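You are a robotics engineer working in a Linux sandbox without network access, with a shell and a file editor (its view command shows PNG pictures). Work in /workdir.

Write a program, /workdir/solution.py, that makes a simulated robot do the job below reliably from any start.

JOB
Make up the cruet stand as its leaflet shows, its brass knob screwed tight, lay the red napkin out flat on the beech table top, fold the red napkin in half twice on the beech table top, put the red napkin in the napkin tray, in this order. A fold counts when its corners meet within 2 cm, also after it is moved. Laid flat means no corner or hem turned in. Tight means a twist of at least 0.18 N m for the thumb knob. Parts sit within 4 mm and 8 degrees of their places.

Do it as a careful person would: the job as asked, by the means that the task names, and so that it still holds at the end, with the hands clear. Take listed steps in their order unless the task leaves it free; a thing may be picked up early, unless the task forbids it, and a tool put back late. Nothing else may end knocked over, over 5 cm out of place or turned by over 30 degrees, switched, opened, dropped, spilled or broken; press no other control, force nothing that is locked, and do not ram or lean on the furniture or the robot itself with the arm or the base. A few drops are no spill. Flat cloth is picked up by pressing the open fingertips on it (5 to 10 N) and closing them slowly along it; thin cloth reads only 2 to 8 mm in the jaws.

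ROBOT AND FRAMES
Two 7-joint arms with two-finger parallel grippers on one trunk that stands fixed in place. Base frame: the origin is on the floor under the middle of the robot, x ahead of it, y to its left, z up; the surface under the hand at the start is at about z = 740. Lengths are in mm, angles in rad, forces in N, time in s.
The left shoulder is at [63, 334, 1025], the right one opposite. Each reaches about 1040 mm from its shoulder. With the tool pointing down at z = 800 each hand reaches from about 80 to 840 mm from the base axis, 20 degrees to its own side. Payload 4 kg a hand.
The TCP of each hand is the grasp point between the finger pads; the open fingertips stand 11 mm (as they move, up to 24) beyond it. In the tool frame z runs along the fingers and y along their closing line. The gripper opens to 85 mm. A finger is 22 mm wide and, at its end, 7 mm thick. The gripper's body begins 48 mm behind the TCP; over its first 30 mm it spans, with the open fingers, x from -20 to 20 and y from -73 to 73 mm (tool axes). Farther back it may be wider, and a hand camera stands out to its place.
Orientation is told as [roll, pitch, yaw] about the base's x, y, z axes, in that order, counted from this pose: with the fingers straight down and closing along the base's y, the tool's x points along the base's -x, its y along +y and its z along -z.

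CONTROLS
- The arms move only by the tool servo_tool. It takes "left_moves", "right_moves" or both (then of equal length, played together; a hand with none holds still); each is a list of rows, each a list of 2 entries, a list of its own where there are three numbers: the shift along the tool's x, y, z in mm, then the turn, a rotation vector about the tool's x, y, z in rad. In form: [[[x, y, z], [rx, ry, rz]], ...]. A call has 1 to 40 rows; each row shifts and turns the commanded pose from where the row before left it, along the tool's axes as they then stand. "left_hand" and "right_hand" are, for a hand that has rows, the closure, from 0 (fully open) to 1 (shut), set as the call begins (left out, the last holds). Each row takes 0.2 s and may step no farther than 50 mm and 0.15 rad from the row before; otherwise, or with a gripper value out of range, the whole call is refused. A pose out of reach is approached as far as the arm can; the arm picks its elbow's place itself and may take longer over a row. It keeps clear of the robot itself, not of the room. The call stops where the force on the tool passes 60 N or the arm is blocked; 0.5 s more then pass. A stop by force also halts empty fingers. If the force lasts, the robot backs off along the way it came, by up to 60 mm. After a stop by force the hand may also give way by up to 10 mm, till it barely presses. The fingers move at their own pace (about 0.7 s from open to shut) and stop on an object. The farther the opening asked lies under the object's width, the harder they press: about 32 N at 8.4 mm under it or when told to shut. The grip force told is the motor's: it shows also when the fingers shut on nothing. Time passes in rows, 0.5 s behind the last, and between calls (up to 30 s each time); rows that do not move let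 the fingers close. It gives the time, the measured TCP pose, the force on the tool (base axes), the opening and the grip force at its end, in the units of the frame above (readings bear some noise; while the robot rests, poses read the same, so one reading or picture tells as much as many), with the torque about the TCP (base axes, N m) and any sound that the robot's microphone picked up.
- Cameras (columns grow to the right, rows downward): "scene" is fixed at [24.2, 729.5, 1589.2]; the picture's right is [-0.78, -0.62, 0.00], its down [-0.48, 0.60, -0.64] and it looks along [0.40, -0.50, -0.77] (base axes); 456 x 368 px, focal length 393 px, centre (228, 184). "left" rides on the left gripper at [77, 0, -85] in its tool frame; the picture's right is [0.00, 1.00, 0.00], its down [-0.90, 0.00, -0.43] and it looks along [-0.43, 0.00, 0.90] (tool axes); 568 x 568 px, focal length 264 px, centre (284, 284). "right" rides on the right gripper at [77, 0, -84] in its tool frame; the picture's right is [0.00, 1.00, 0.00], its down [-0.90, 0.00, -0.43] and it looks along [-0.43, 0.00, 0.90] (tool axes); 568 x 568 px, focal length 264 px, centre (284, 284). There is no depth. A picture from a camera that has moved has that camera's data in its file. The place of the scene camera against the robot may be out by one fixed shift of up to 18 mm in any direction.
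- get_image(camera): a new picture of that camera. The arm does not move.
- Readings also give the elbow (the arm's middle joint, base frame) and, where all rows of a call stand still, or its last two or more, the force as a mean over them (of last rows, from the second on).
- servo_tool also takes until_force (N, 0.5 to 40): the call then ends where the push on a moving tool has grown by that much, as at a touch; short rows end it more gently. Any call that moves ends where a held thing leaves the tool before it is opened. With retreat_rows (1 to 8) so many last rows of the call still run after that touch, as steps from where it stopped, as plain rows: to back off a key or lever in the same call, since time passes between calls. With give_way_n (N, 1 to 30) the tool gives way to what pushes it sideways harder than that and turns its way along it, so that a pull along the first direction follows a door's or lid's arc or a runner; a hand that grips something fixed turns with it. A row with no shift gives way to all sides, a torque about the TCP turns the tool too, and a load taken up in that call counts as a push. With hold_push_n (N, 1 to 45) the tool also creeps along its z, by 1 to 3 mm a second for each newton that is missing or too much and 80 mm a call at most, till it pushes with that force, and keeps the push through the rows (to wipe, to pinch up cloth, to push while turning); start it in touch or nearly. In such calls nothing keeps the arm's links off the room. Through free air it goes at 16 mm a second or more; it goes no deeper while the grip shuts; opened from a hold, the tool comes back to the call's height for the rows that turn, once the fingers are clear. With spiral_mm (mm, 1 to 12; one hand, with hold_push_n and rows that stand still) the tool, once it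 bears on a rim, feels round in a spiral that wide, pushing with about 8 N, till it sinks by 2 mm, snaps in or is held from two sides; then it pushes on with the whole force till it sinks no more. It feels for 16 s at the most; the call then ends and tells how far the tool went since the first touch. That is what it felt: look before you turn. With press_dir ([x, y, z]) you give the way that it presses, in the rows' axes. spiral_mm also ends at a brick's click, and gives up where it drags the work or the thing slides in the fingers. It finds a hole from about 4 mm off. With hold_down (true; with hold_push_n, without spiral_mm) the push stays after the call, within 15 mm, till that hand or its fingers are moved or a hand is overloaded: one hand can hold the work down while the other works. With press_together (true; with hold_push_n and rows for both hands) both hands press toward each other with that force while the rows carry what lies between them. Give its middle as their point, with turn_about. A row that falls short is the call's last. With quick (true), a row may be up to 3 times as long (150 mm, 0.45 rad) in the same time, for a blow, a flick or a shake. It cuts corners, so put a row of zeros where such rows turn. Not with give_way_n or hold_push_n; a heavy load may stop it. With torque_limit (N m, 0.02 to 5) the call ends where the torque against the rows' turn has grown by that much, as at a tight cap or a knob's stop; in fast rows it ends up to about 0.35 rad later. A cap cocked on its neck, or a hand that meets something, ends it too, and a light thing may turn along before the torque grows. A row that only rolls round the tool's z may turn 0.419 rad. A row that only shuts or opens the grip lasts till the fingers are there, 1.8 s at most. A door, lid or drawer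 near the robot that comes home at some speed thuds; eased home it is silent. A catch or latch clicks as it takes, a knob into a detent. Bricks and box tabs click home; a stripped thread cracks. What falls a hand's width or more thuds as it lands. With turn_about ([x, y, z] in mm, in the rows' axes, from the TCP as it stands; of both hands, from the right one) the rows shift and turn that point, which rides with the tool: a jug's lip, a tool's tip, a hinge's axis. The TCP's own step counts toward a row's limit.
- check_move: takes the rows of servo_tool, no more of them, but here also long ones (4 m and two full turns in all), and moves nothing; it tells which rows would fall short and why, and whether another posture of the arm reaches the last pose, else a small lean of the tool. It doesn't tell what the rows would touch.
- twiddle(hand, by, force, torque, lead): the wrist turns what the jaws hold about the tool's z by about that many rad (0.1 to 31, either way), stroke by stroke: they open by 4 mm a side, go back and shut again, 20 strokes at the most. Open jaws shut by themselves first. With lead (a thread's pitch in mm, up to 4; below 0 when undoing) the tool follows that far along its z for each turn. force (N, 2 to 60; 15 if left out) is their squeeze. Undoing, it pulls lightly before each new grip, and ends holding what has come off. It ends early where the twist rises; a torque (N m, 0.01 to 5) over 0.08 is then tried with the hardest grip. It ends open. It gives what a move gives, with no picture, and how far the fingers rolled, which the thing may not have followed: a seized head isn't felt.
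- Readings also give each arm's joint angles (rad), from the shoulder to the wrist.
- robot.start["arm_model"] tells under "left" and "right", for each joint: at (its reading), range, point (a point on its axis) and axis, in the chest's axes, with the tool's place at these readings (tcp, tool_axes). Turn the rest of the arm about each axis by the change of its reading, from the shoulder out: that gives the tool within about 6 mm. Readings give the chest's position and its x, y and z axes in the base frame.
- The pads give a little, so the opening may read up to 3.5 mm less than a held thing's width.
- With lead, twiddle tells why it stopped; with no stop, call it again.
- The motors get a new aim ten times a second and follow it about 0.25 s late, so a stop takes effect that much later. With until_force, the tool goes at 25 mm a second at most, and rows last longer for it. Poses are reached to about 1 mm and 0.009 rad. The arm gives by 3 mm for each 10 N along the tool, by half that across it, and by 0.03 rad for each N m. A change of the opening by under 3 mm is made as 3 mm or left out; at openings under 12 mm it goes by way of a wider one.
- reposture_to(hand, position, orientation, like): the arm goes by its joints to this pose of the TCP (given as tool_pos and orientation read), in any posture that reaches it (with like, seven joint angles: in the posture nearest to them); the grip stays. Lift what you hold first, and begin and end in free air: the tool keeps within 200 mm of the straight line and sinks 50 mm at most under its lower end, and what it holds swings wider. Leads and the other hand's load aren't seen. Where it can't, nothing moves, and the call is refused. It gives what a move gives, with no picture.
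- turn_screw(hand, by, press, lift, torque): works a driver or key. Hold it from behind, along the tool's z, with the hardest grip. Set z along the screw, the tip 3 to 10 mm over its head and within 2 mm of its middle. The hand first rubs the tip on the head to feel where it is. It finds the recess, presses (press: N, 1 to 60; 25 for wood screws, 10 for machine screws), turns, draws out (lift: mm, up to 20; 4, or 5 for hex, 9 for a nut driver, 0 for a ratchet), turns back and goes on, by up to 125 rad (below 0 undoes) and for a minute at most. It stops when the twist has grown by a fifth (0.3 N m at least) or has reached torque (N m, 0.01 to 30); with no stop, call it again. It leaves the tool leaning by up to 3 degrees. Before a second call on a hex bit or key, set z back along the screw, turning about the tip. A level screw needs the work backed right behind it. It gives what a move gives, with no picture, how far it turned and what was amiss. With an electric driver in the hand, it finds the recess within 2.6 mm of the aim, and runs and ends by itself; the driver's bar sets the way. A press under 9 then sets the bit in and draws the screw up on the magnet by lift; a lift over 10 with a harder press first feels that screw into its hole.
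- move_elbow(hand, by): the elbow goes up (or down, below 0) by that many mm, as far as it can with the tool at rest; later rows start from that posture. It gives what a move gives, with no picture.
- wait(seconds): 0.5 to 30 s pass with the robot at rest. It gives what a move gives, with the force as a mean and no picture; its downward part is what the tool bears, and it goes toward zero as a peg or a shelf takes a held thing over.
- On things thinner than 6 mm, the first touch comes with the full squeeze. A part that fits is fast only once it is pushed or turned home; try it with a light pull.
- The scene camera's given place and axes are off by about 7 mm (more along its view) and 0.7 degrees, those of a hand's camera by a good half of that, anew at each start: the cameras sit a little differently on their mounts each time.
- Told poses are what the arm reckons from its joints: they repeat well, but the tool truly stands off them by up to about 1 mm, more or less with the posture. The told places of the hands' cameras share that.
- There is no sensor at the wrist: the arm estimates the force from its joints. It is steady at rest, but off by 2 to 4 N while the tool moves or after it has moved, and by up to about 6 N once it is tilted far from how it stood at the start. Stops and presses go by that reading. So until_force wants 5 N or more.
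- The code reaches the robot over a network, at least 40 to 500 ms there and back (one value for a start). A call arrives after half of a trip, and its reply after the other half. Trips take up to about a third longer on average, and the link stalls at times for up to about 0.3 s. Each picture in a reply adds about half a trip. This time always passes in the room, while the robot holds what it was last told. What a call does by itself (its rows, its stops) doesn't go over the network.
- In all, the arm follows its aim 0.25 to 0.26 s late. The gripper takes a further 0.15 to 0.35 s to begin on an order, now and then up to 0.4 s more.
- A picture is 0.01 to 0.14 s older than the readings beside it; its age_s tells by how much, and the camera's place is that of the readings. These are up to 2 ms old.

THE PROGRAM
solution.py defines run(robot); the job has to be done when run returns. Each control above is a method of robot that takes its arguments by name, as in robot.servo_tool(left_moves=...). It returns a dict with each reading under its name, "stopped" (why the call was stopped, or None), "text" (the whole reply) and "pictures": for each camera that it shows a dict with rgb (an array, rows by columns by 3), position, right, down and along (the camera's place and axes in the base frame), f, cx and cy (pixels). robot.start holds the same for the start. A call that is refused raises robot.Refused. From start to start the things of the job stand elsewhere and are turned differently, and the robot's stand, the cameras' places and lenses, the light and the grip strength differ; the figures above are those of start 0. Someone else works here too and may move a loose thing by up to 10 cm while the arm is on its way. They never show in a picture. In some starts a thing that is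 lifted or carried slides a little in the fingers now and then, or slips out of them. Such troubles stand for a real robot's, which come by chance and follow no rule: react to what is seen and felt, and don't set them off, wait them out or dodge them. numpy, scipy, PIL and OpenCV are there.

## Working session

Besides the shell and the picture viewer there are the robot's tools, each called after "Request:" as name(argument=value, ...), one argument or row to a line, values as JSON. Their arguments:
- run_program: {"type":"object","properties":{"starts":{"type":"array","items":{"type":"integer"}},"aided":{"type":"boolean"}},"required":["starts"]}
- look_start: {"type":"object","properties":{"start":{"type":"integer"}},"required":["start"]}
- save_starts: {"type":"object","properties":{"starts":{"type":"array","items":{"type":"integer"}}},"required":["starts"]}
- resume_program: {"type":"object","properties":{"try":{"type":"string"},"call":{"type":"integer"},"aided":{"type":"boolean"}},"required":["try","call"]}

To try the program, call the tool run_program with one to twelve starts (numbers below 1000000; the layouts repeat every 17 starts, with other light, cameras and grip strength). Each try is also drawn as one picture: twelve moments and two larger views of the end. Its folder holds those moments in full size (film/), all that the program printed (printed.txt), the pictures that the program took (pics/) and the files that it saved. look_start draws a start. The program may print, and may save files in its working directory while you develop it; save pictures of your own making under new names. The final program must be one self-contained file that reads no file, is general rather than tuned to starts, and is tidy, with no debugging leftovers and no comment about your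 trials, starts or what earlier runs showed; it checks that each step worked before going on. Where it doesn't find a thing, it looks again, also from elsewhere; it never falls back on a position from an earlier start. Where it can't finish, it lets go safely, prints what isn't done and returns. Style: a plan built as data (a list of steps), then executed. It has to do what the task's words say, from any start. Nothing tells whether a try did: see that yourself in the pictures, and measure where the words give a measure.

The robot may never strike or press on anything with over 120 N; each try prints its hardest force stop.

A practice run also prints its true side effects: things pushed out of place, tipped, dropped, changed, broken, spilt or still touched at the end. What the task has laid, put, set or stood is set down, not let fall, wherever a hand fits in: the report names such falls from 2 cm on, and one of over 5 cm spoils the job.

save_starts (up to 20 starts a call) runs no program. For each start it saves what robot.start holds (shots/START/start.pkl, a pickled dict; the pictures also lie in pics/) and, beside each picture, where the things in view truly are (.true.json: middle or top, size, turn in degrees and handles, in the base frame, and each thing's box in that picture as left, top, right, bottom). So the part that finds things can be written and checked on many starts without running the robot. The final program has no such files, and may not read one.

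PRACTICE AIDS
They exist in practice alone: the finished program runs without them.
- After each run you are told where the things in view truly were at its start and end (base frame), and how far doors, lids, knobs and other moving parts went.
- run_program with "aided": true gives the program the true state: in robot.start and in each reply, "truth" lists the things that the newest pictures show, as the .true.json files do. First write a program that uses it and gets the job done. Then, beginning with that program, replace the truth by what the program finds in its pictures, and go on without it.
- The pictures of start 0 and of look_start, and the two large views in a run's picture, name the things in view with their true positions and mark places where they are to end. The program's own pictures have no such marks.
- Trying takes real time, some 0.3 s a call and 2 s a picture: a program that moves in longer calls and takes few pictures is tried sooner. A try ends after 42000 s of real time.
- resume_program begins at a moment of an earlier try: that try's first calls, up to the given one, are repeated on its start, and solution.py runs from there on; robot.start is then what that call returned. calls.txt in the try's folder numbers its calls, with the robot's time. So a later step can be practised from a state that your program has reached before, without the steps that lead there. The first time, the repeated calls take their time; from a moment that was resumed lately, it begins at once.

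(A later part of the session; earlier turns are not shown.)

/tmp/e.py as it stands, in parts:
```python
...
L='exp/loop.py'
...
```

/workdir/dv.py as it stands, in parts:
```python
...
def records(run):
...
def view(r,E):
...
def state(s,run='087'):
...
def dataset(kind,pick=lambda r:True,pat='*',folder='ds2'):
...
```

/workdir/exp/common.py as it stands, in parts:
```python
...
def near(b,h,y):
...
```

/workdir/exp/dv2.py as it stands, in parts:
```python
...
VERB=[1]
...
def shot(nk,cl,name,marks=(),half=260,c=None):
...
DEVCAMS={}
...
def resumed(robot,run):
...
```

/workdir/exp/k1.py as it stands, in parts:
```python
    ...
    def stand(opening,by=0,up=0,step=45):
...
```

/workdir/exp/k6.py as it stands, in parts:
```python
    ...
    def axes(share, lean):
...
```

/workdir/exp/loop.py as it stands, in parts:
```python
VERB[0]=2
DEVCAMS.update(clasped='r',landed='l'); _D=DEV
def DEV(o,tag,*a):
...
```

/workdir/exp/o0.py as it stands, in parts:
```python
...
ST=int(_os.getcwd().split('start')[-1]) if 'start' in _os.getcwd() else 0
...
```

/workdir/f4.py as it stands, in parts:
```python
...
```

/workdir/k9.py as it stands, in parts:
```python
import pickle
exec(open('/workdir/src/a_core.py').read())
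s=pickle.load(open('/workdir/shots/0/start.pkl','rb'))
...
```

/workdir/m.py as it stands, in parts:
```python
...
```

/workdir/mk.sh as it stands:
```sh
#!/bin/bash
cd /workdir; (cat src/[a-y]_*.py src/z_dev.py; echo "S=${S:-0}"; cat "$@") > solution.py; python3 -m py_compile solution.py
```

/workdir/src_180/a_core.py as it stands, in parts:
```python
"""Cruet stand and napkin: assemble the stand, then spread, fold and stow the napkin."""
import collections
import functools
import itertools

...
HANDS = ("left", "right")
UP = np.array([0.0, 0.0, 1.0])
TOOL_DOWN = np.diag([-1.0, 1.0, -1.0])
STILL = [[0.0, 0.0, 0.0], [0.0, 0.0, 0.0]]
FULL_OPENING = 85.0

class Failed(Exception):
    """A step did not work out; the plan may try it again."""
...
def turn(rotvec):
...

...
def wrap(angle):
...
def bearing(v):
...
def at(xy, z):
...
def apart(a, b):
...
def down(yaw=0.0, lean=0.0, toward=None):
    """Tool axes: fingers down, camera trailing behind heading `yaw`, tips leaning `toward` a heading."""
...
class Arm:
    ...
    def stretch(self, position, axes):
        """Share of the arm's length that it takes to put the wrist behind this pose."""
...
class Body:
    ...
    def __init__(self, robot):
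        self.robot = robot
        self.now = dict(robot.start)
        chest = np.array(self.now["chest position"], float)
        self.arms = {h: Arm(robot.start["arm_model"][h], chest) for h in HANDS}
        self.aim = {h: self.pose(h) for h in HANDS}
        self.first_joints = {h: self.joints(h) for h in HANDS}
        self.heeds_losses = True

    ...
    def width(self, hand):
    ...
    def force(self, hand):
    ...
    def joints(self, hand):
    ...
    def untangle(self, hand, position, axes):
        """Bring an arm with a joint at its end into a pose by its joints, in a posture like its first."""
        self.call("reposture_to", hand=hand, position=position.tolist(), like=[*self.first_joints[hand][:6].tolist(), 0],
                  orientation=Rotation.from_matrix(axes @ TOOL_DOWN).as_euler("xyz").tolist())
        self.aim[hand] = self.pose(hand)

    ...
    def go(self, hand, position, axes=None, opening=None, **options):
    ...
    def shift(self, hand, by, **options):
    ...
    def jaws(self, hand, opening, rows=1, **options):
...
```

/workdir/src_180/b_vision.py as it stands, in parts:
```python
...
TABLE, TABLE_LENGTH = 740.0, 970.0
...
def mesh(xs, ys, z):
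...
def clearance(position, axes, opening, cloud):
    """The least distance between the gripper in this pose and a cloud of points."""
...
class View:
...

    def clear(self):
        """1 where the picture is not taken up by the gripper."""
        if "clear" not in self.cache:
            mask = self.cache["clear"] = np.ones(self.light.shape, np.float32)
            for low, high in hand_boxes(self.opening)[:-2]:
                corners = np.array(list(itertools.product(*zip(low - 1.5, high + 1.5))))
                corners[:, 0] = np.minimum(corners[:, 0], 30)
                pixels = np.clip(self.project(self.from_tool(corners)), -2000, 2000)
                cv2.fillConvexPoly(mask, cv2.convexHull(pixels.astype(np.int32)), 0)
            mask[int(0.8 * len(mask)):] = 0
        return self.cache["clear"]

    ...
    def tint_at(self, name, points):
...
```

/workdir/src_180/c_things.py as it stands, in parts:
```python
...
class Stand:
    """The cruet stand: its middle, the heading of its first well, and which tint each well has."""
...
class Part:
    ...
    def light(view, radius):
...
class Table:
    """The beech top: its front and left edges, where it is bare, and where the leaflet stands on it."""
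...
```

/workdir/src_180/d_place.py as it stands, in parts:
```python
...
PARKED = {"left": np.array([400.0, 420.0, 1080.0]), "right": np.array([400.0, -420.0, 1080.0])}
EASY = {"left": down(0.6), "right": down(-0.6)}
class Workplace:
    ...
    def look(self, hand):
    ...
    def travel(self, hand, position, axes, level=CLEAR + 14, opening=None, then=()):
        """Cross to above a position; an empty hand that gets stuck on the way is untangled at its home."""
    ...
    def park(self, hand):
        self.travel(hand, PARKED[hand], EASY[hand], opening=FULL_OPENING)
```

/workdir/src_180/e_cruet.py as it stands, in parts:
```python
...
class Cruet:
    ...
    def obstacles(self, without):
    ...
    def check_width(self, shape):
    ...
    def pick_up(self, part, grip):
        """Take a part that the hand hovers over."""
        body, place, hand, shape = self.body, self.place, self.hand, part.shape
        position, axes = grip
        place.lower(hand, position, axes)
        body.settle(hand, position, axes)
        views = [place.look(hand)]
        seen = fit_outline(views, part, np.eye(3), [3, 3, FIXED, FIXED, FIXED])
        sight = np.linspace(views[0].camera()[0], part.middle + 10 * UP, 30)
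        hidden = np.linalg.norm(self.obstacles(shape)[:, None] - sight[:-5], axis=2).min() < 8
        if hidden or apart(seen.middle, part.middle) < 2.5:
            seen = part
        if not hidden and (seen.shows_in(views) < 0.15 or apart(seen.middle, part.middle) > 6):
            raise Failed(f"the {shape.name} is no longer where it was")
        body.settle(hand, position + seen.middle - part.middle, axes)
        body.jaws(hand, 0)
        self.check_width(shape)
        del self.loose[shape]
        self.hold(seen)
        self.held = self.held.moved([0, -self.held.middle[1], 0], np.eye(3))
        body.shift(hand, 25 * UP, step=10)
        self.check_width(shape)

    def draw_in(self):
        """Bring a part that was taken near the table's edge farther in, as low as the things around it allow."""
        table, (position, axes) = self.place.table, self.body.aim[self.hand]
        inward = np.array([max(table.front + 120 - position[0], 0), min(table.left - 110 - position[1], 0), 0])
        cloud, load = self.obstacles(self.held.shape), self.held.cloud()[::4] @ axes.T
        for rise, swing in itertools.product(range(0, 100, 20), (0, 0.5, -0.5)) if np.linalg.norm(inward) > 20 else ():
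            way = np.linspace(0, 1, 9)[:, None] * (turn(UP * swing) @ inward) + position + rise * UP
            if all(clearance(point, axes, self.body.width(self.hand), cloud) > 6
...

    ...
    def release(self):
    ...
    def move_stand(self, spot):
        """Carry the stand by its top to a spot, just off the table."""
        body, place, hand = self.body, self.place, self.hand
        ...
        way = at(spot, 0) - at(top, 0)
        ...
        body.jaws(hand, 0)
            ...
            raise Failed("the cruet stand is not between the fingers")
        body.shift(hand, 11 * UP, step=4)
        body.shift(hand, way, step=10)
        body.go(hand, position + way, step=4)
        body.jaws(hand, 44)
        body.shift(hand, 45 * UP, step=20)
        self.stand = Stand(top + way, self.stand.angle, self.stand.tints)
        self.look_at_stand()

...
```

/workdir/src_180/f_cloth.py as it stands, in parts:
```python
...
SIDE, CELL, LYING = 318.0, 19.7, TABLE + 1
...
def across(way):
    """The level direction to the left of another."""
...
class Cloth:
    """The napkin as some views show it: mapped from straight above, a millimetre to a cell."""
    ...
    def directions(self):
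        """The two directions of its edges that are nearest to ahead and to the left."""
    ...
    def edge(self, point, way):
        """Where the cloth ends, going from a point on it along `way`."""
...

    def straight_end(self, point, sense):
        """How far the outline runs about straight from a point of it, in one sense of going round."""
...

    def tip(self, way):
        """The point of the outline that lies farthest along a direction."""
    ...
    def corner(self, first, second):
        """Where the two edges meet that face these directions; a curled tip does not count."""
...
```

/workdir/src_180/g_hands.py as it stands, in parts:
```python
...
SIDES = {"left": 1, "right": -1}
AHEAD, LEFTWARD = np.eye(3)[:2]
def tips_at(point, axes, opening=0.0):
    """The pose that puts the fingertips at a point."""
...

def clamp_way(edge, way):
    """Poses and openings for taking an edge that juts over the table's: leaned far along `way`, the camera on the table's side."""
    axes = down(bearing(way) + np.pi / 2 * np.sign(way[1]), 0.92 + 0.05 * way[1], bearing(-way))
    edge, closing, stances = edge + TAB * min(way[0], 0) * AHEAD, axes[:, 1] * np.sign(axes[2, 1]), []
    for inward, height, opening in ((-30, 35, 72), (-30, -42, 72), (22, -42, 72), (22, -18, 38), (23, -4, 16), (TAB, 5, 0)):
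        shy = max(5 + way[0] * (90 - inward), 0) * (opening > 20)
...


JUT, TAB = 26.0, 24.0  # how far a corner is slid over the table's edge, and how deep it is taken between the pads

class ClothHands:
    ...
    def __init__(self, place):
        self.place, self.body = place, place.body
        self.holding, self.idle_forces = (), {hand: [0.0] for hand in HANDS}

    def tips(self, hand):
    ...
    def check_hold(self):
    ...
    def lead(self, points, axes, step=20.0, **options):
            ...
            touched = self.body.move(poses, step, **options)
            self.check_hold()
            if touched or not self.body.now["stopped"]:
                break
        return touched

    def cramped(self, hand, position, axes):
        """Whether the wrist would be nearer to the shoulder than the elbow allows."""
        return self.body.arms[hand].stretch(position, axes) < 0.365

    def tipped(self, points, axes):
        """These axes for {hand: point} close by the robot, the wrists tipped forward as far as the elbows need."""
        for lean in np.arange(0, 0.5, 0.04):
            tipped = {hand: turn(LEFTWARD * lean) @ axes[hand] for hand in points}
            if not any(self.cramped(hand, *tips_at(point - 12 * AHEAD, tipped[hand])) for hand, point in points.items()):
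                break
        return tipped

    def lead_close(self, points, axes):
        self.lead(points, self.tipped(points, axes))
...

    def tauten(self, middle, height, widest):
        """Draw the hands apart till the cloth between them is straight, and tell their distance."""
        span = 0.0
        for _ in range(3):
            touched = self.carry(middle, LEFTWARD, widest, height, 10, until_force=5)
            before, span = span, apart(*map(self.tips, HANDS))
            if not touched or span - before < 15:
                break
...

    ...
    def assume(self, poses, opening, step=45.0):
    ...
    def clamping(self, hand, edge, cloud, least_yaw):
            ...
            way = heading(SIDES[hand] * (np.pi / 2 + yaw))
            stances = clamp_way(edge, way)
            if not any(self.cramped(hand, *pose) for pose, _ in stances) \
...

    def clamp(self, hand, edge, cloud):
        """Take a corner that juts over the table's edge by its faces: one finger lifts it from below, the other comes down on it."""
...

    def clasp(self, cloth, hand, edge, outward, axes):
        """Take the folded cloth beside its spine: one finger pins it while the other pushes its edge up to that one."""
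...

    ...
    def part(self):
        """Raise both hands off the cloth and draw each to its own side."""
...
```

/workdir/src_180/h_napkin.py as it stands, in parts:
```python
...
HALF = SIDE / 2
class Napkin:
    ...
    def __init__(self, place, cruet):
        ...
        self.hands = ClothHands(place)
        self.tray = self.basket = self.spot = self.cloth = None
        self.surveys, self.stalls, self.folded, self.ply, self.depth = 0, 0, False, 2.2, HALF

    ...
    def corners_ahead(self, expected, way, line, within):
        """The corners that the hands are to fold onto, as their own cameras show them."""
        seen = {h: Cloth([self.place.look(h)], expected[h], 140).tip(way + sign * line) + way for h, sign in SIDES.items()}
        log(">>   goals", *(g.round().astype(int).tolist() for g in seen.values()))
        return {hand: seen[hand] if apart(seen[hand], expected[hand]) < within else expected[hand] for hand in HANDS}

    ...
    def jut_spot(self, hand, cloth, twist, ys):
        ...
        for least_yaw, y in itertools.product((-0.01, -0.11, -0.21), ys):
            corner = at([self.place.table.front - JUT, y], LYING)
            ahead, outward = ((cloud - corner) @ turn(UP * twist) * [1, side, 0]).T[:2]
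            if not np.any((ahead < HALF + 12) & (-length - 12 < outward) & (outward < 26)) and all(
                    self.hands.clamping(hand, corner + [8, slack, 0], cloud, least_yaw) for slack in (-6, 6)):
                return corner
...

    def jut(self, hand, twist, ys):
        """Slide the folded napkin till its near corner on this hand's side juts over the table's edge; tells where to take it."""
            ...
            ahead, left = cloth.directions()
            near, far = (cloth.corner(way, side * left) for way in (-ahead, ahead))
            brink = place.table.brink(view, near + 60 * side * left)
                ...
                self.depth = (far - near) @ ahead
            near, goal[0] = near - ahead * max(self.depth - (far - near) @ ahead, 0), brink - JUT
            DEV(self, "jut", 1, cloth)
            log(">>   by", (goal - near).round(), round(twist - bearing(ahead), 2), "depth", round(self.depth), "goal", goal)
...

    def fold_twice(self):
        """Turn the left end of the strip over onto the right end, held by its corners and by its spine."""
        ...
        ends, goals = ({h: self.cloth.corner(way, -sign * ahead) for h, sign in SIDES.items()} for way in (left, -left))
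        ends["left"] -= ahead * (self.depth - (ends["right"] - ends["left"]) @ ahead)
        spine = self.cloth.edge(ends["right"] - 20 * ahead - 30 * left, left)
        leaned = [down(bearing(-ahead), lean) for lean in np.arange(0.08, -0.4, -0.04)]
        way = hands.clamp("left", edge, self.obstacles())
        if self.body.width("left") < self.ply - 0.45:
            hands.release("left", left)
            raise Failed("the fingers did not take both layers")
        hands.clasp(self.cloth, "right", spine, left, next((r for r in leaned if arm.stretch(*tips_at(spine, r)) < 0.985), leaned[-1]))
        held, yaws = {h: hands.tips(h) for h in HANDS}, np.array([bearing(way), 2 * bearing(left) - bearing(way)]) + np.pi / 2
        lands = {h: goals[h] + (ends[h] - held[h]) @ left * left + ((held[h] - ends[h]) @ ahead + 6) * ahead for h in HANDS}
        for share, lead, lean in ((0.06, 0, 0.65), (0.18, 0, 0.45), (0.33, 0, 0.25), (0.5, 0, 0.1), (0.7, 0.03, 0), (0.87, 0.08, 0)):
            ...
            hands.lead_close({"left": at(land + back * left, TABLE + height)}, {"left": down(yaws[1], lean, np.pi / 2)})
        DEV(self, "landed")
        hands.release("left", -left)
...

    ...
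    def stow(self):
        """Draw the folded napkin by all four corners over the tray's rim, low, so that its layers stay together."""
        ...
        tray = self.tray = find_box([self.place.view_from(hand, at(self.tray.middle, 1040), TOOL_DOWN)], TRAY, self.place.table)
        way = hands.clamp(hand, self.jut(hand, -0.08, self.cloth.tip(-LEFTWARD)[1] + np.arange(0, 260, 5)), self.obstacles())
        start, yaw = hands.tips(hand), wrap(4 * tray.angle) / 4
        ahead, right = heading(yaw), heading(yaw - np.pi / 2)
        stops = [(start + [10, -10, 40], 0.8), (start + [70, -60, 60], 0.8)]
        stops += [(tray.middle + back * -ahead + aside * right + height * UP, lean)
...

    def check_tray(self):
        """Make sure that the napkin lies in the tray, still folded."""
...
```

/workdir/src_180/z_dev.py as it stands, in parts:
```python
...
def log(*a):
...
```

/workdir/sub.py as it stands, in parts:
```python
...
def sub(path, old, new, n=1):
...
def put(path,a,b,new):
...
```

```bash
cd /workdir; python3 - <<'E'
exec(open('/workdir/sub.py').read())
sub('src/a_core.py','import collections\n','import collections\nimport contextlib\n')
sub('src/a_core.py','STILL = [[0.0, 0.0, 0.0], [0.0, 0.0, 0.0]]\n','')
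sub('src/a_core.py','in a posture like its first."""','with its elbow straight up."""')
sub('src/a_core.py','like=[*self.first_joints[hand][:6].tolist(), 0],','like=[0, 0.4, 0, 1.4, 0, 1.5, 0],')
sub('src/a_core.py','        self.first_joints = {h: self.joints(h) for h in HANDS}\n','')
sub('src/d_place.py','''        self.travel(hand, PARKED[hand], EASY[hand], opening=FULL_OPENING)
''','''        """Take a hand out of the way, and right its elbow if that has drifted to one side."""
        self.travel(hand, PARKED[hand], EASY[hand], opening=FULL_OPENING)
        if abs(self.body.joints(hand)[4]) > 0.35:
            with contextlib.suppress(Failed):
                self.body.untangle(hand, PARKED[hand], EASY[hand])
''')
sub('src/b_vision.py','''    def clear(self):''','''    def unmasked(self):
        """This view with no margin left out round the gripper, for a colour that the gripper does not have."""
        self.cache = {"clear": np.ones(self.light.shape, np.float32)}
        return self

    def clear(self):''')
p='src/e_cruet.py'
sub(p,'''        body.shift(hand, 25 * UP, step=10)
        self.check_width(shape)
''','''        width = body.width(hand)
        body.shift(hand, 25 * UP, step=10)
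        self.check_width(shape)
        if part.tilt < 0.1 and body.width(hand) < width - 3:
            body.go(hand, position + 15 * UP, until_force=6)
            self.release()
            raise Failed(f"the {shape.name} has slid in the fingers")
''')
sub(p,'''        cloud, load = self.obstacles(self.held.shape), self.held.cloud()[::4] @ axes.T
''','''        cloud, load = self.obstacles(self.held.shape), np.vstack([self.held.cloud()[::4] @ axes.T - sag * UP for sag in (0, 15)])
''')
sub(p,'''        body.shift(hand, 11 * UP, step=4)
        body.shift(hand, way, step=10)
        body.go(hand, position + way, step=4)
        body.jaws(hand, 44)
        body.shift(hand, 45 * UP, step=20)
        self.stand = Stand(top + way, self.stand.angle, self.stand.tints)
''','''        for share in (1, 0.75, 0.5, 0):
            body.go(hand, at(body.aim[hand][0], position[2] + 11), step=4)
            body.go(hand, position + share * way + 11 * UP, step=10)
            body.go(hand, position + share * way, step=4)
            if body.pose(hand)[0][2] < position[2] + 3.5:
                break
        body.jaws(hand, 44)
        body.shift(hand, 45 * UP, step=20)
        self.stand = Stand(top + share * way, self.stand.angle, self.stand.tints)
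''')
sub(p,'"""Carry the stand by its top to a spot, just off the table."""','"""Carry the stand by its top to a spot, just off the table; if it comes down on something, less far."""')
p='src/g_hands.py'
sub(p,'def clamp_way(edge, way):','def clamp_way(edge, way, tab):')
sub(p,'edge + TAB * min(way[0], 0) * AHEAD','edge + tab * min(way[0], 0) * AHEAD')
sub(p,'(22, -42, 72), (22, -18, 38), (23, -4, 16), (TAB, 5, 0)):','(tab - 2, -42, 72), (tab - 2, -18, 38), (tab - 1, -4, 16), (tab, 5, 0)):')
sub(p,'JUT, TAB = 26.0, 24.0  # how far a corner is slid over the table\'s edge, and how deep it is taken between the pads',
 'JUT = {"left": 28.0, "right": 36.0}  # how far a corner is slid over the table\'s edge\nTAB = {"left": 24.0, "right": 36.0}  # how deep it is taken between the pads')
sub(p,'stances = clamp_way(edge, way)','stances = clamp_way(edge, way, TAB[hand])')
sub(p,'''        span = 0.0
        for _ in range(3):
''','''        span, slack = 0.0, self.pull()
        for _ in range(3):
''')
sub(p,'if not touched or span - before < 15:','if not touched or span - before < 15 or before and self.pull() > slack + 7:')
sub(p,'''    def tauten(self''','''    def pull(self):
        return (self.body.force("right") - self.body.force("left"))[1]

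    def tauten(self''')
p='src/h_napkin.py'
sub(p,'self.place.table.front - JUT, y]','self.place.table.front - JUT[hand], y]')
sub(p,'corner + [8, slack, 0]','corner + [JUT[hand] - 18, slack, 0]')
sub(p,'brink - JUT\n','brink - JUT[hand]\n')
sub(p,'''        seen = {h: Cloth([self.place.look(h)], expected[h], 140).tip(way + sign * line) + way for h, sign in SIDES.items()}
''','''        seen = {h: Cloth([self.place.look(h).unmasked()], expected[h], 140).tip(1.3 * way + sign * line) + way
                for h, sign in SIDES.items()}
''')
put(p,'        lands = {h: goals[h] +','        DEV(self, "landed")','''        lands = {h: goals[h] + (ends[h] - held[h]) @ left * left + ((held[h] - ends[h]) @ ahead + 6 - 2 * sign) * ahead
                 for h, sign in SIDES.items()}
        for share, lead, lean in ((0.06, 0, 0.65), (0.18, 0, 0.45), (0.33, 0, 0.25), (0.5, 0, 0.1), (0.7, 0.03, 0), (0.85, 0.08, 0)):
            shares = {"left": share, "right": share + lead}
            hands.lead_close({h: at(held[h] + s * (lands[h] - held[h]), TABLE + min(108 * (4 * s * (1 - s)) ** 0.8, 210 - 200 * s))
                              for h, s in shares.items()},
                             {"left": down(np.interp(share, [0.3, 0.9], yaws), lean, -np.pi / 2),
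                              "right": turn(AHEAD * 0.62 * share ** 2) @ down(bearing(-ahead), 0.24)})
            DEV(self, f"over{share}")
        hands.release("right", -left, 30)
        self.place.park("right")
        self.land_corner(goals["left"], lands["left"] - goals["left"], left, yaws[1])

    def land_corner(self, goal, tab, left, yaw):
        """Lay the corner in the left hand onto the one under it, the fingers as flat as the room and the reach allow."""
        hands, arm, cloud = self.hands, self.body.arms["left"], self.obstacles()

        def fits(lean):
            pose = tips_at(goal + tab - 20 * left + (11 + 18 * np.sin(lean)) * UP, down(yaw, lean, np.pi / 2), 36)
            return clearance(*pose, 36, cloud) > 2 and arm.stretch(pose[0] + 70 * UP, pose[1]) < 0.95

        lean = next(filter(fits, np.arange(0.85, 0.3, -0.05)), 0.3)
        for within, stops in ((35, ((17, 25, 0.2),)), (12, ((7, 17, 0.75 * lean), (0, 12, lean)))):
            seen = Cloth([self.place.look("left").unmasked()], goal, 140).tip(across(left) - 1.5 * left)
            log(">>   goal", seen, goal)
            goal = seen if apart(seen, goal) < within else goal
            for back, height, slant in stops:
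                hands.lead_close({"left": at(goal + tab + back * left, TABLE + height)}, {"left": down(yaw, slant, np.pi / 2)})
''')
E
grep -n -B3 -A4 'DEV(self, "landed")' src/h_napkin.py; grep -n 'cache' src/b_vision.py; grep -n first_joints src/*.py exp/dv2.py exp/loop.py; sed -n '122,130p' src/b_vision.py
```

```text
368-            goal = seen if apart(seen, goal) < within else goal
369-            for back, height, slant in stops:
370-                hands.lead_close({"left": at(goal + tab + back * left, TABLE + height)}, {"left": down(yaw, slant, np.pi / 2)})
371:        DEV(self, "landed")
372-        hands.release("left", -left)
373-        DEV(self, "open")
374-
375-    def check_shape(self, length, width):
91:        self.cache = {}
107:        self.cache = {"clear": np.ones(self.light.shape, np.float32)}
112:        if "clear" not in self.cache:
113:            mask = self.cache["clear"] = np.ones(self.light.shape, np.float32)
120:        return self.cache["clear"]
124:        if "colours" not in self.cache:
125:            colours = self.cache["colours"] = self.logs - self.eye.beech
129:        return self.cache["colours"]
133:        if name not in self.cache:
136:            self.cache[name] = (np.clip(margin.min(2), -1, 1) * self.clear()).astype(np.float32)
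137:        return self.cache[name]
    def colours(self):
        """Log brightness, red/green and green/blue, counted from the beech top's."""
        if "colours" not in self.cache:
            colours = self.cache["colours"] = self.logs - self.eye.beech
            beech = (np.abs(colours) < [0.9, 0.04, 0.06]).all(2) & (self.clear() > 0)
            if beech.sum() > 5000:
                colours[..., 0] -= np.median(colours[beech, 0])
        return self.cache["colours"]
```

```bash
cd /workdir; cat > /tmp/t.py <<'E'
exec(open('/workdir/dv.py').read())
for d in sorted(glob.glob('/workdir/runs/180_*')):
    run=d.split('/')[-1]; L=open(d+'/log.txt').read().split('\n'); want={}
    for i,l in enumerate(L):
        if l.startswith('>>   goals'): want.update({int(L[i-k].split()[0][1:]):1 for k in (1,2)})
        if l.startswith('>>   goal ['): want[int(L[i-1].split()[0][1:])]=2
    if not want: continue
    E,st=state(int(run[-3:]),'180'); o=[]
    for r in records(run):
        if r['n'] in want:
            v=view(r,E); s=SIDES[v.cam] if want[v.n]==1 else -1; low=v.C[np.argsort(v.C[:,2])[:2]]; c=low[np.argmax(low[:,1]*s)]
            w=np.array([-1.3,s,0]) if want[v.n]==1 else np.array([-.73,-1.65,0])
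            a=Cloth([v],c,140).tip(np.array([-1,s,0]))-c; b=Cloth([v.unmasked()],c,140).tip(w)-c
            o.append(('F2:' if want[v.n]==2 else '')+'%d,%d'%tuple(b[:2])+('(%d,%d)'%tuple(a[:2]) if apart(a,b)>3 else ''))
    print(run[-3:],*o)
E
timeout 200 python3 /tmp/t.py; cat > exp/e2.py <<'E'
def run(robot):
    nk,b=resumed(robot,f'169_start{ST}'); log('>> began',_time.strftime('%H:%M:%S'),nk.place.table.front); hs=nk.hands
    VERB[0]=2; DEVCAMS.clear(); DEVCAMS.update(landed='l')
    cl=nk.look()
    nk.fold_twice(); shot(nk,nk.look(),'packet',(),130,nk.cloth.middle); DEVCAMS.update(c0='r',c38='r'); nk.stow(); nk.check_tray()
E
./mk.sh exp/dv2.py exp/o0.py exp/e2.py
```

```text
137 0,-2 0,0(5,0) 0,-2 -1,1 F2:1,2 0,0 0,1 -2,-1 0,1 F2:1,2(-3,5)
139 0,-2 0,2(8,0) 0,-1 0,1(5,-1) F2:2,0
142 0,-1(5,1) -5,2(0,1) 0,-1 -4,0 F2:2,0
143 7,0(28,8) -1,2 -4,1(20,0) -1,1 F2:1,0
144 0,0 -1,1(3,-1) 0,-1 -1,0 F2:0,1(-11,12)
145 1,-1(6,0) -1,1 1,-1 -1,1 0,-1(7,1) -1,0 0,-1 -1,1
147 -2,0 -5,-1(3,-4) -3,-1 -5,-1 F2:0,-1(-7,5)
149 -2,-4(1,-1) 1,1(7,-1) -1,-2 1,1 F2:2,0
150 1,-1(8,0) 0,1(4,0) 1,-1 0,2 F2:1,1(-4,4)
151 -1,-1 -2,0 -2,-1 -2,0 F2:1,0
152 2,1 2,1 0,-1 1,1 F2:1,0
```

Request:
resume_program(
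  try="172_start91",
  call=397,
  aided=true,
)

```text
start 91: the program ran to its end; ended at 1126 s after 120 calls; force stops 0; side effects: none; picture: runs/181_start91/film.png
truly, at the start (base frame, mm): cruet stand middle [614.0, 238.0, 803.0], turned -89.0 degrees; handle post middle [415.0, 352.0, 796.0], turned -95.0 degrees; salt shaker middle [335.0, 126.0, 778.0], turned -148.0 degrees; pepper shaker middle [453.0, 258.0, 778.0], turned 80.0 degrees; sesame oil cruet middle [471.0, 168.0, 784.0], turned 32.0 degrees; rice vinegar cruet middle [530.0, 38.0, 784.0], turned -152.0 degrees; thumb knob middle [401.0, 398.0, 751.0], turned -5.0 degrees; red napkin middle [812.0, -315.0, 770.0], its own corners [[823.0, -186.0, 759.0], [705.0, -331.0, 756.0], [821.0, -448.0, 757.0], [915.0, -295.0, 757.0]], 32% lying open; beech table top top [648.0, -50.0, 740.0], turned -90.0 degrees; napkin tray top [458.0, -370.0, 745.0], turned -90.0 degrees; napkin tray middle [458.0, -370.0, 754.0], turned -90.0 degrees; peg board middle [385.0, 355.0, 755.0], turned -95.0 degrees; linen basket middle [810.0, -315.0, 758.0], turned -123.0 degrees
truly, at the end (base frame, mm): cruet stand middle [612.0, 343.0, 803.0], turned -81.0 degrees; handle post middle [612.0, 344.0, 810.0], turned -82.0 degrees; salt shaker middle [566.0, 375.0, 790.0], turned 138.0 degrees; pepper shaker middle [579.0, 298.0, 790.0], turned 134.0 degrees; sesame oil cruet middle [644.0, 388.0, 796.0], turned -94.0 degrees; rice vinegar cruet middle [657.0, 310.0, 796.0], turned -8.0 degrees; thumb knob middle [612.0, 343.0, 865.0], turned 70.0 degrees; red napkin middle [456.0, -392.0, 752.0], its own corners [[381.0, -457.0, 755.0], [389.0, -465.0, 752.0], [385.0, -463.0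, 748.0], [391.0, -460.0, 748.0]], 25% lying open; beech table top top [648.0, -50.0, 740.0], turned -90.0 degrees; napkin tray top [458.0, -370.0, 745.0], turned -90.0 degrees; napkin tray middle [458.0, -370.0, 754.0], turned -90.0 degrees; peg board middle [385.0, 355.0, 755.0], turned -95.0 degrees; splash collar middle [423.0, -665.0, 753.0], turned -90.0 degrees; linen basket middle [811.0, -315.0, 758.0], turned -123.0 degrees
```

```bash
cd /workdir; python3 f4.py 181 'jut|c38|c16|c0|over0.85|landed|packet|stowed'; python3 f5.py 178 181 | tail -2; python3 m.py v/a.png 5 0.6 $(ls runs/181_*/s*.png | grep -v jut)
```

```text
== t91
jut 15 01 272 243 730| -1 -4 12| 32 332 -69 741| 0 1 1|
c38 25 01 269 242 736| 2 -3 7| 32 332 -69 741| 0 1 1| tips 278 216 739| 38.4 |
c16 27 01 269 238 751| 3 -3 4| 32 332 -69 741| 0 1 1| tips 280 221 744| 16.3 |
c0 29 01 270 240 758| 3 -1 0| 32 332 -69 741| -1 1 1| tips 279 225 747| 2.1 |
over0 52 10 327 -9 797| -1 0 3| 32 330 -67 741| -2 1 0| tips 333 -7 779| 2.1 449 -9 765| 3.2|
lande 64 3210 331 -69 741| -2 0 1| 1 12 21| 0 9 24| S 25 12 tips 338 -44 752| 2.1 |
packe 73 3120 331 -68 741| 4 -4 1| -1 -3 1| 1 1 2| S 5 5
jut 88 3210 275 91 715| -1 -2 0| 1 -4 3| -4 2 7| S 8 7
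c38 98 3210 272 102 739| -6 0 1| 1 -5 5| -10 -6 16| S 19 11 tips  272 134 737| 38.4|
c16 100 3210 278 105 753| -11 -7 6| -2 -9 8| -10 -6 24| S 26 13 tips  277 128 743| 16.3|
c0 102 3201 279 109 758| -11 -11 10| -14 -12 12| -8 -15 14| S 22 18 tips  277 124 747| 3.7|
stowe 120 3210 391 -460 748| -6 -3 0| -2 -5 4| -10 3 7| S 12 11
t91  -3  16 |   4  -0 ,   7  -5 |  10  22 |   8   8 |   0  -4   1 ,   6 -12   5 |   0   0 |  -3   0 ,   0  -3 | 2.1 2.8
t91  -8  14 |  -0   3 ,   1   3 |   8  25 |   2  10 |   4  -2   0 ,   2   2   2 |   0  -0 |  -2   0 ,  -1  -3 | 2.1 3.2
```

View /workdir/v/a.png

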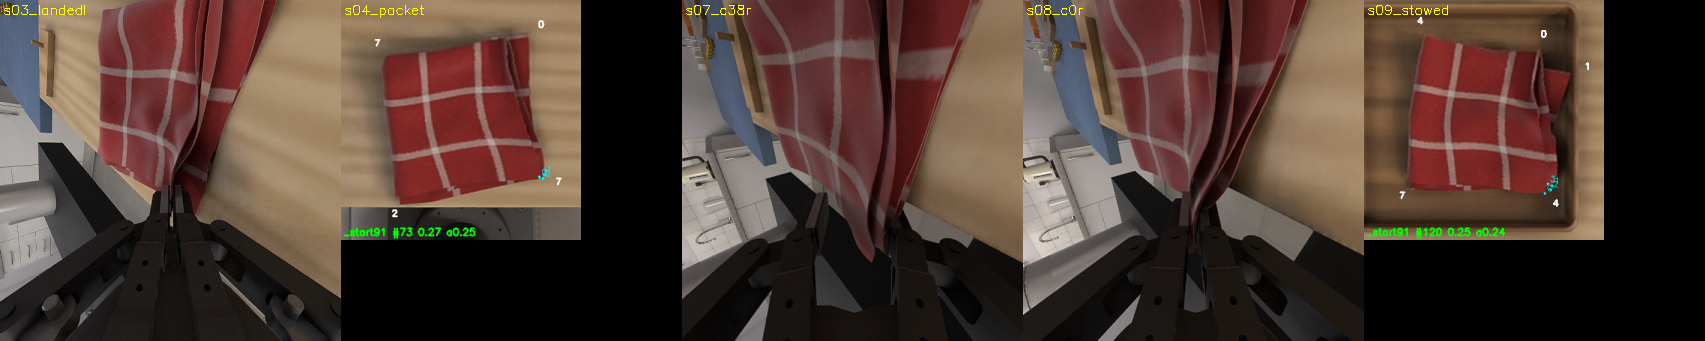

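```bash
cd /workdir; python3 - <<'E'
exec(open('/workdir/sub.py').read())
p='src/g_hands.py'
sub(p,'"right": 36.0}  # how far','"right": 33.0}  # how far')
sub(p,'"right": 36.0}  # how deep','"right": 32.0}  # how deep')
sub(p,'''        self.check_hold()
        return way
''','''        self.check_hold()
        self.check_layers(hand, edge, way)
        return way

    def check_layers(self, hand, edge, way):
        """Lift a clamped corner and look under it: if a layer has stayed on the table, lay the others back on it."""
        position, axes = self.body.aim[hand]
        self.body.go(hand, position + 34 * UP - 16 * way, step=12)
        under = at(edge, LYING) + mesh(np.arange(16, 34, 2), -SIDES[hand] * np.arange(8, 22, 2), 0).reshape(-1, 3)
        left_behind = np.mean(self.place.look(hand).tint_at("red", under) > 0)
        log(">>   behind", left_behind.round(2))
        DEV(self, "lifted" + hand)
        if left_behind > 0.3:
            self.body.go(hand, position + 6 * UP, step=10)
            self.release(hand, way)
            self.shortfall += 5
            raise Failed("the fingers did not take all layers")
''')
sub(p,'self.holding, self.idle_forces = (), {hand: [0.0] for hand in HANDS}','self.holding, self.shortfall, self.idle_forces = (), 0, {hand: [0.0] for hand in HANDS}')
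p='src/h_napkin.py'
sub(p,'''        if self.body.width("left") < self.ply - 0.45:
            hands.release("left", left)
            raise Failed("the fingers did not take both layers")
''','')
sub(p,'''        way = hands.clamp("left", edge, self.obstacles())
''','''        way, corner = hands.clamp("left", edge, self.obstacles())
''')
sub(p,'held, yaws = {h: hands.tips(h) for h in HANDS}, np.array([bearing(way), 2 * bearing(left) - bearing(way)]) + np.pi / 2',
 'held = {"left": corner, "right": hands.tips("right")}\n        yaws = np.array([bearing(way), 2 * bearing(left) - bearing(way)]) + np.pi / 2')
sub(p,'''        way = hands.clamp(hand, self.jut(hand, -0.08, self.cloth.tip(-LEFTWARD)[1] + np.arange(0, 260, 5)), self.obstacles())
        start, yaw = hands.tips(hand), wrap(4 * tray.angle) / 4
''','''        way, start = hands.clamp(hand, self.jut(hand, -0.08, self.cloth.tip(-LEFTWARD)[1] + np.arange(0, 260, 5)), self.obstacles())
        yaw = wrap(4 * tray.angle) / 4
''')
put(p,'            near, far = (cloth.corner(way','            DEV(self, "jut"','''            near = cloth.corner(-ahead, side * left)
            depth = np.mean([cloth.edge(near + 60 * ahead - by * side * left, ahead) - near for by in range(45, 110, 5)], 0) @ ahead
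            brink = place.table.brink(view, near + 60 * side * left)
            if near[0] > brink - 12:
                self.depth = depth
            near, goal[0] = near - ahead * max(self.depth - depth, 0), brink - JUT[hand] - self.hands.shortfall
''')
sub(p,'''        ends["left"] -= ahead * (self.depth - (ends["right"] - ends["left"]) @ ahead)
''','''        ends["left"] = self.jutting
''')
sub(p,'''            near, goal[0] = near - ahead * max(self.depth - depth, 0), brink - JUT[hand] - self.hands.shortfall
''','''            near = self.jutting = near - ahead * max(self.depth - depth, 0)
            goal[0] = brink - JUT[hand] - self.hands.shortfall
''')
sub(p,'self.spot = self.cloth = None','self.spot = self.cloth = self.jutting = None')
sub('src/g_hands.py','''        self.check_layers(hand, edge, way)
        return way
''','''        taken = self.tips(hand)
        self.check_layers(hand, edge, way)
        return way, taken
''')
sub('src/g_hands.py','''            self.shortfall += 5
            raise Failed("the fingers did not take all layers")
''','''            self.shortfall = (self.shortfall + 5) % 15
            raise Failed("the fingers did not take all layers")
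        self.shortfall = 0
''')
E
grep -n 'hands.clasp' -B6 -A3 src/h_napkin.py | cut -c1-170
```

```text
334-        ahead, left = self.cloth.directions()
335-        ends, goals = ({h: self.cloth.corner(way, -sign * ahead) for h, sign in SIDES.items()} for way in (left, -left))
336-        ends["left"] = self.jutting
337-        spine = self.cloth.edge(ends["right"] - 20 * ahead - 30 * left, left)
338-        leaned = [down(bearing(-ahead), lean) for lean in np.arange(0.08, -0.4, -0.04)]
339-        way, corner = hands.clamp("left", edge, self.obstacles())
340:        hands.clasp(self.cloth, "right", spine, left, next((r for r in leaned if arm.stretch(*tips_at(spine, r)) < 0.985), leaned[-1]))
341-        held = {"left": corner, "right": hands.tips("right")}
342-        yaws = np.array([bearing(way), 2 * bearing(left) - bearing(way)]) + np.pi / 2
343-        lands = {h: goals[h] + (ends[h] - held[h]) @ left * left + ((held[h] - ends[h]) @ ahead + 6 - 2 * sign) * ahead
```

```bash
cd /workdir; python3 - <<'E'
exec(open('/workdir/sub.py').read())
p='src/g_hands.py'
put(p,'        taken = self.tips(hand)\n','    def clasp(','''        if body.width(hand) < thinnest or lift and self.leaves_layer(hand, edge, way):
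            self.assume({hand: stances[-1][0]}, 0, 10)
            self.release(hand, way)
            self.shortfall = (self.shortfall + 5) % 15
            raise Failed("the fingers did not take all layers")
        self.shortfall = 0
        return way

    def leaves_layer(self, hand, edge, way):
        """Lift a clamped corner, and tell whether a layer has stayed on the table under it."""
        self.body.shift(hand, 36 * UP - 6 * way, step=12)
        under = at(edge, LYING) + mesh(np.arange(16, 34, 2), -SIDES[hand] * np.arange(8, 22, 2), 0).reshape(-1, 3)
        red = self.place.look(hand).tint_at("red", under) > 0
        log(">>   behind", red.mean().round(2))
        DEV(self, "lifted")
        return red.mean() > 0.3

''')
sub(p,'def clamp(self, hand, edge, cloud):','def clamp(self, hand, edge, cloud, thinnest, lift=False):')
p='src/h_napkin.py'
sub(p,'way, corner = hands.clamp("left", edge, self.obstacles())','way = hands.clamp("left", edge, self.obstacles(), self.ply - 0.45)')
sub(p,'held = {"left": corner, "right": hands.tips("right")}','held = {hand: hands.tips(hand) for hand in HANDS}')
sub(p,'''        way, start = hands.clamp(hand, self.jut(hand, -0.08, self.cloth.tip(-LEFTWARD)[1] + np.arange(0, 260, 5)), self.obstacles())
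        yaw = wrap(4 * tray.angle) / 4
''','''        edge = self.jut(hand, -0.08, self.cloth.tip(-LEFTWARD)[1] + np.arange(0, 260, 5))
        way = hands.clamp(hand, edge, self.obstacles(), 1.4, lift=True)
        start, yaw = hands.tips(hand), wrap(4 * tray.angle) / 4
''')
sub(p,'[(start + [10, -10, 40], 0.8), (start + [70, -60, 60], 0.8)]','[(start + [10, -16, 4], 0.8), (start + [70, -66, 24], 0.8)]')
E
sed -i "s/DEVCAMS.update(clasped='r',landed='l')/DEVCAMS.update(clasped='r',landed='l',lifted='r')/" exp/loop.py
cat > /tmp/t.py <<'E'
exec(open('/workdir/dv.py').read())
D=0;last=None
for v in dataset('jut',pat='180*'):
    side=SIDES[v.cam]; T=Table.__new__(Table); T.__dict__.update(v.st['table']); cloth=Cloth([v],v.C.mean(0)+[60,0,0],330); ahead,left=cloth.directions()
    near=cloth.corner(-ahead,side*left); depth=np.mean([cloth.edge(near+60*ahead-by*side*left,ahead)-near for by in range(45,110,5)],0)@ahead; brink=T.brink(v,near+60*side*left)
    if near[0]>brink-12: D=depth; continue
    n2=near-ahead*max(D-depth,0); C=v.C[np.argsort(-side*v.C[:,1])[:2 if side>0 else 4]]
    print(v.run[-3:],v.cam[0],'seen %.0f est %.0f'%(brink-near[0],brink-n2[0]),'true',np.hypot(brink-C[:,0],np.maximum(742-C[:,2],0)).round().astype(int),end=' ; ' if side>0 else '\n')
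E
timeout 100 python3 /tmp/t.py
```

```text
137 l seen 30 est 30 true [25 26] ; 137 r seen 25 est 25 true [24 27 18 22]
137 l seen 21 est 27 true [22 17] ; 137 r seen 23 est 25 true [17 16 21 19]
139 l seen 25 est 27 true [22 28] ; 139 r seen 26 est 26 true [21 25 23 14]
142 l seen 26 est 28 true [24 25] ; 142 r seen 39 est 39 true [24 24 26 18]
142 r seen 23 est 23 true [14 16 15  7]
143 l seen 24 est 25 true [12 22] ; 143 l seen 24 est 26 true [14 22] ; 144 l seen 25 est 29 true [25 29] ; 144 l seen 23 est 25 true [21 25] ; 144 r seen 28 est 28 true [14 14 22 20]
147 l seen 24 est 25 true [18 25] ; 147 r seen 24 est 27 true [18 13 14 19]
149 l seen 23 est 24 true [25 20] ; 150 l seen 25 est 27 true [22 24] ; 150 r seen 21 est 23 true [26 25 28 29]
151 l seen 28 est 28 true [27 31] ; 151 r seen 25 est 25 true [ 9  8  3 24]
152 l seen 24 est 29 true [27 22] ; 152 r seen 22 est 25 true [22 22 27 28]
```

```bash
cd /workdir; python3 - <<'E'
exec(open('/workdir/sub.py').read())
sub('src/f_cloth.py','''    def straight_end(self''','''    def extent(self, point, way, aside, offsets):
        """How far the cloth reaches from a point along `way`, as a mean over some lines so far to one side."""
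        return np.mean([self.edge(point + offset * aside, way) - point for offset in offsets], 0) @ way

    def straight_end(self''')
put('src/h_napkin.py','            near = cloth.corner(-ahead, side * left)','            brink = place','''            inner = cloth.edge(cloth.tip(side * left - ahead) + 35 * (ahead - side * left), side * left)
            near = inner - ahead * cloth.extent(inner, -ahead, -side * left, range(10, 30, 3))
            depth = cloth.extent(near + 60 * ahead, ahead, -side * left, range(45, 110, 5))
''')
sub('src/h_napkin.py','0, 0, False, 2.2, HALF','0, 0, False, 2.2, 0')
s=open('/tmp/t.py').read()
a=s.index('near=cloth.corner'); b=s.index('brink=T.')
s=s[:a]+'inner=cloth.edge(cloth.tip(side*left-ahead)+35*(ahead-side*left),side*left); near=inner-ahead*cloth.extent(inner,-ahead,-side*left,range(10,30,3)); depth=cloth.extent(near+60*ahead,ahead,-side*left,range(45,110,5)); '+s[b:]
s=s.replace("end=' ; '","'dy %.0f'%(side*(n2[1]-C[:,1].mean())),end=' ; '")
open('/tmp/t.py','w').write(s)
E
timeout 100 python3 /tmp/t.py
```

```text
137 l seen 28 est 29 true [25 26] dy -3 ; 137 r seen 25 est 25 true [24 27 18 22] dy 12
137 l seen 20 est 23 true [22 17] dy -2 ; 137 r seen 24 est 24 true [17 16 21 19] dy 3
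139 l seen 24 est 27 true [22 28] dy -8 ; 139 r seen 22 est 22 true [20 24 22 13] dy 4
142 l seen 23 est 25 true [24 25] dy -4 ; 142 r seen 31 est 31 true [24 24 26 18] dy 14
142 r seen 20 est 20 true [14 16 15  7] dy 11
143 l seen 24 est 24 true [12 22] dy 2 ; 143 l seen 24 est 25 true [14 22] dy 0 ; 144 l seen 23 est 30 true [25 29] dy 3 ; 144 l seen 22 est 26 true [21 25] dy 1 ; 144 r seen 26 est 26 true [14 14 22 20] dy 6
147 l seen 23 est 23 true [18 25] dy -1 ; 147 r seen 23 est 26 true [18 13 14 19] dy 22
149 l seen 23 est 23 true [25 20] dy 2 ; 150 l seen 24 est 25 true [22 24] dy 0 ; 150 r seen 22 est 26 true [26 25 28 29] dy 9
151 l seen 28 est 28 true [27 31] dy 2 ; 151 r seen 21 est 21 true [ 9  7  3 23] dy 2
152 l seen 23 est 26 true [27 22] dy -3 ; 152 r seen 26 est 26 true [22 22 27 28] dy 4
```

```bash
cd /workdir; python3 fin.py; S=0 ./mk.sh exp/dv2.py exp/loop.py
```

```text
unused: ['top_corner']
unused in find_box {'fitting'}
unused in __init__ {'count'}
unused in __init__ {'count'}
undefined: set() lines 2475 widest 142
```

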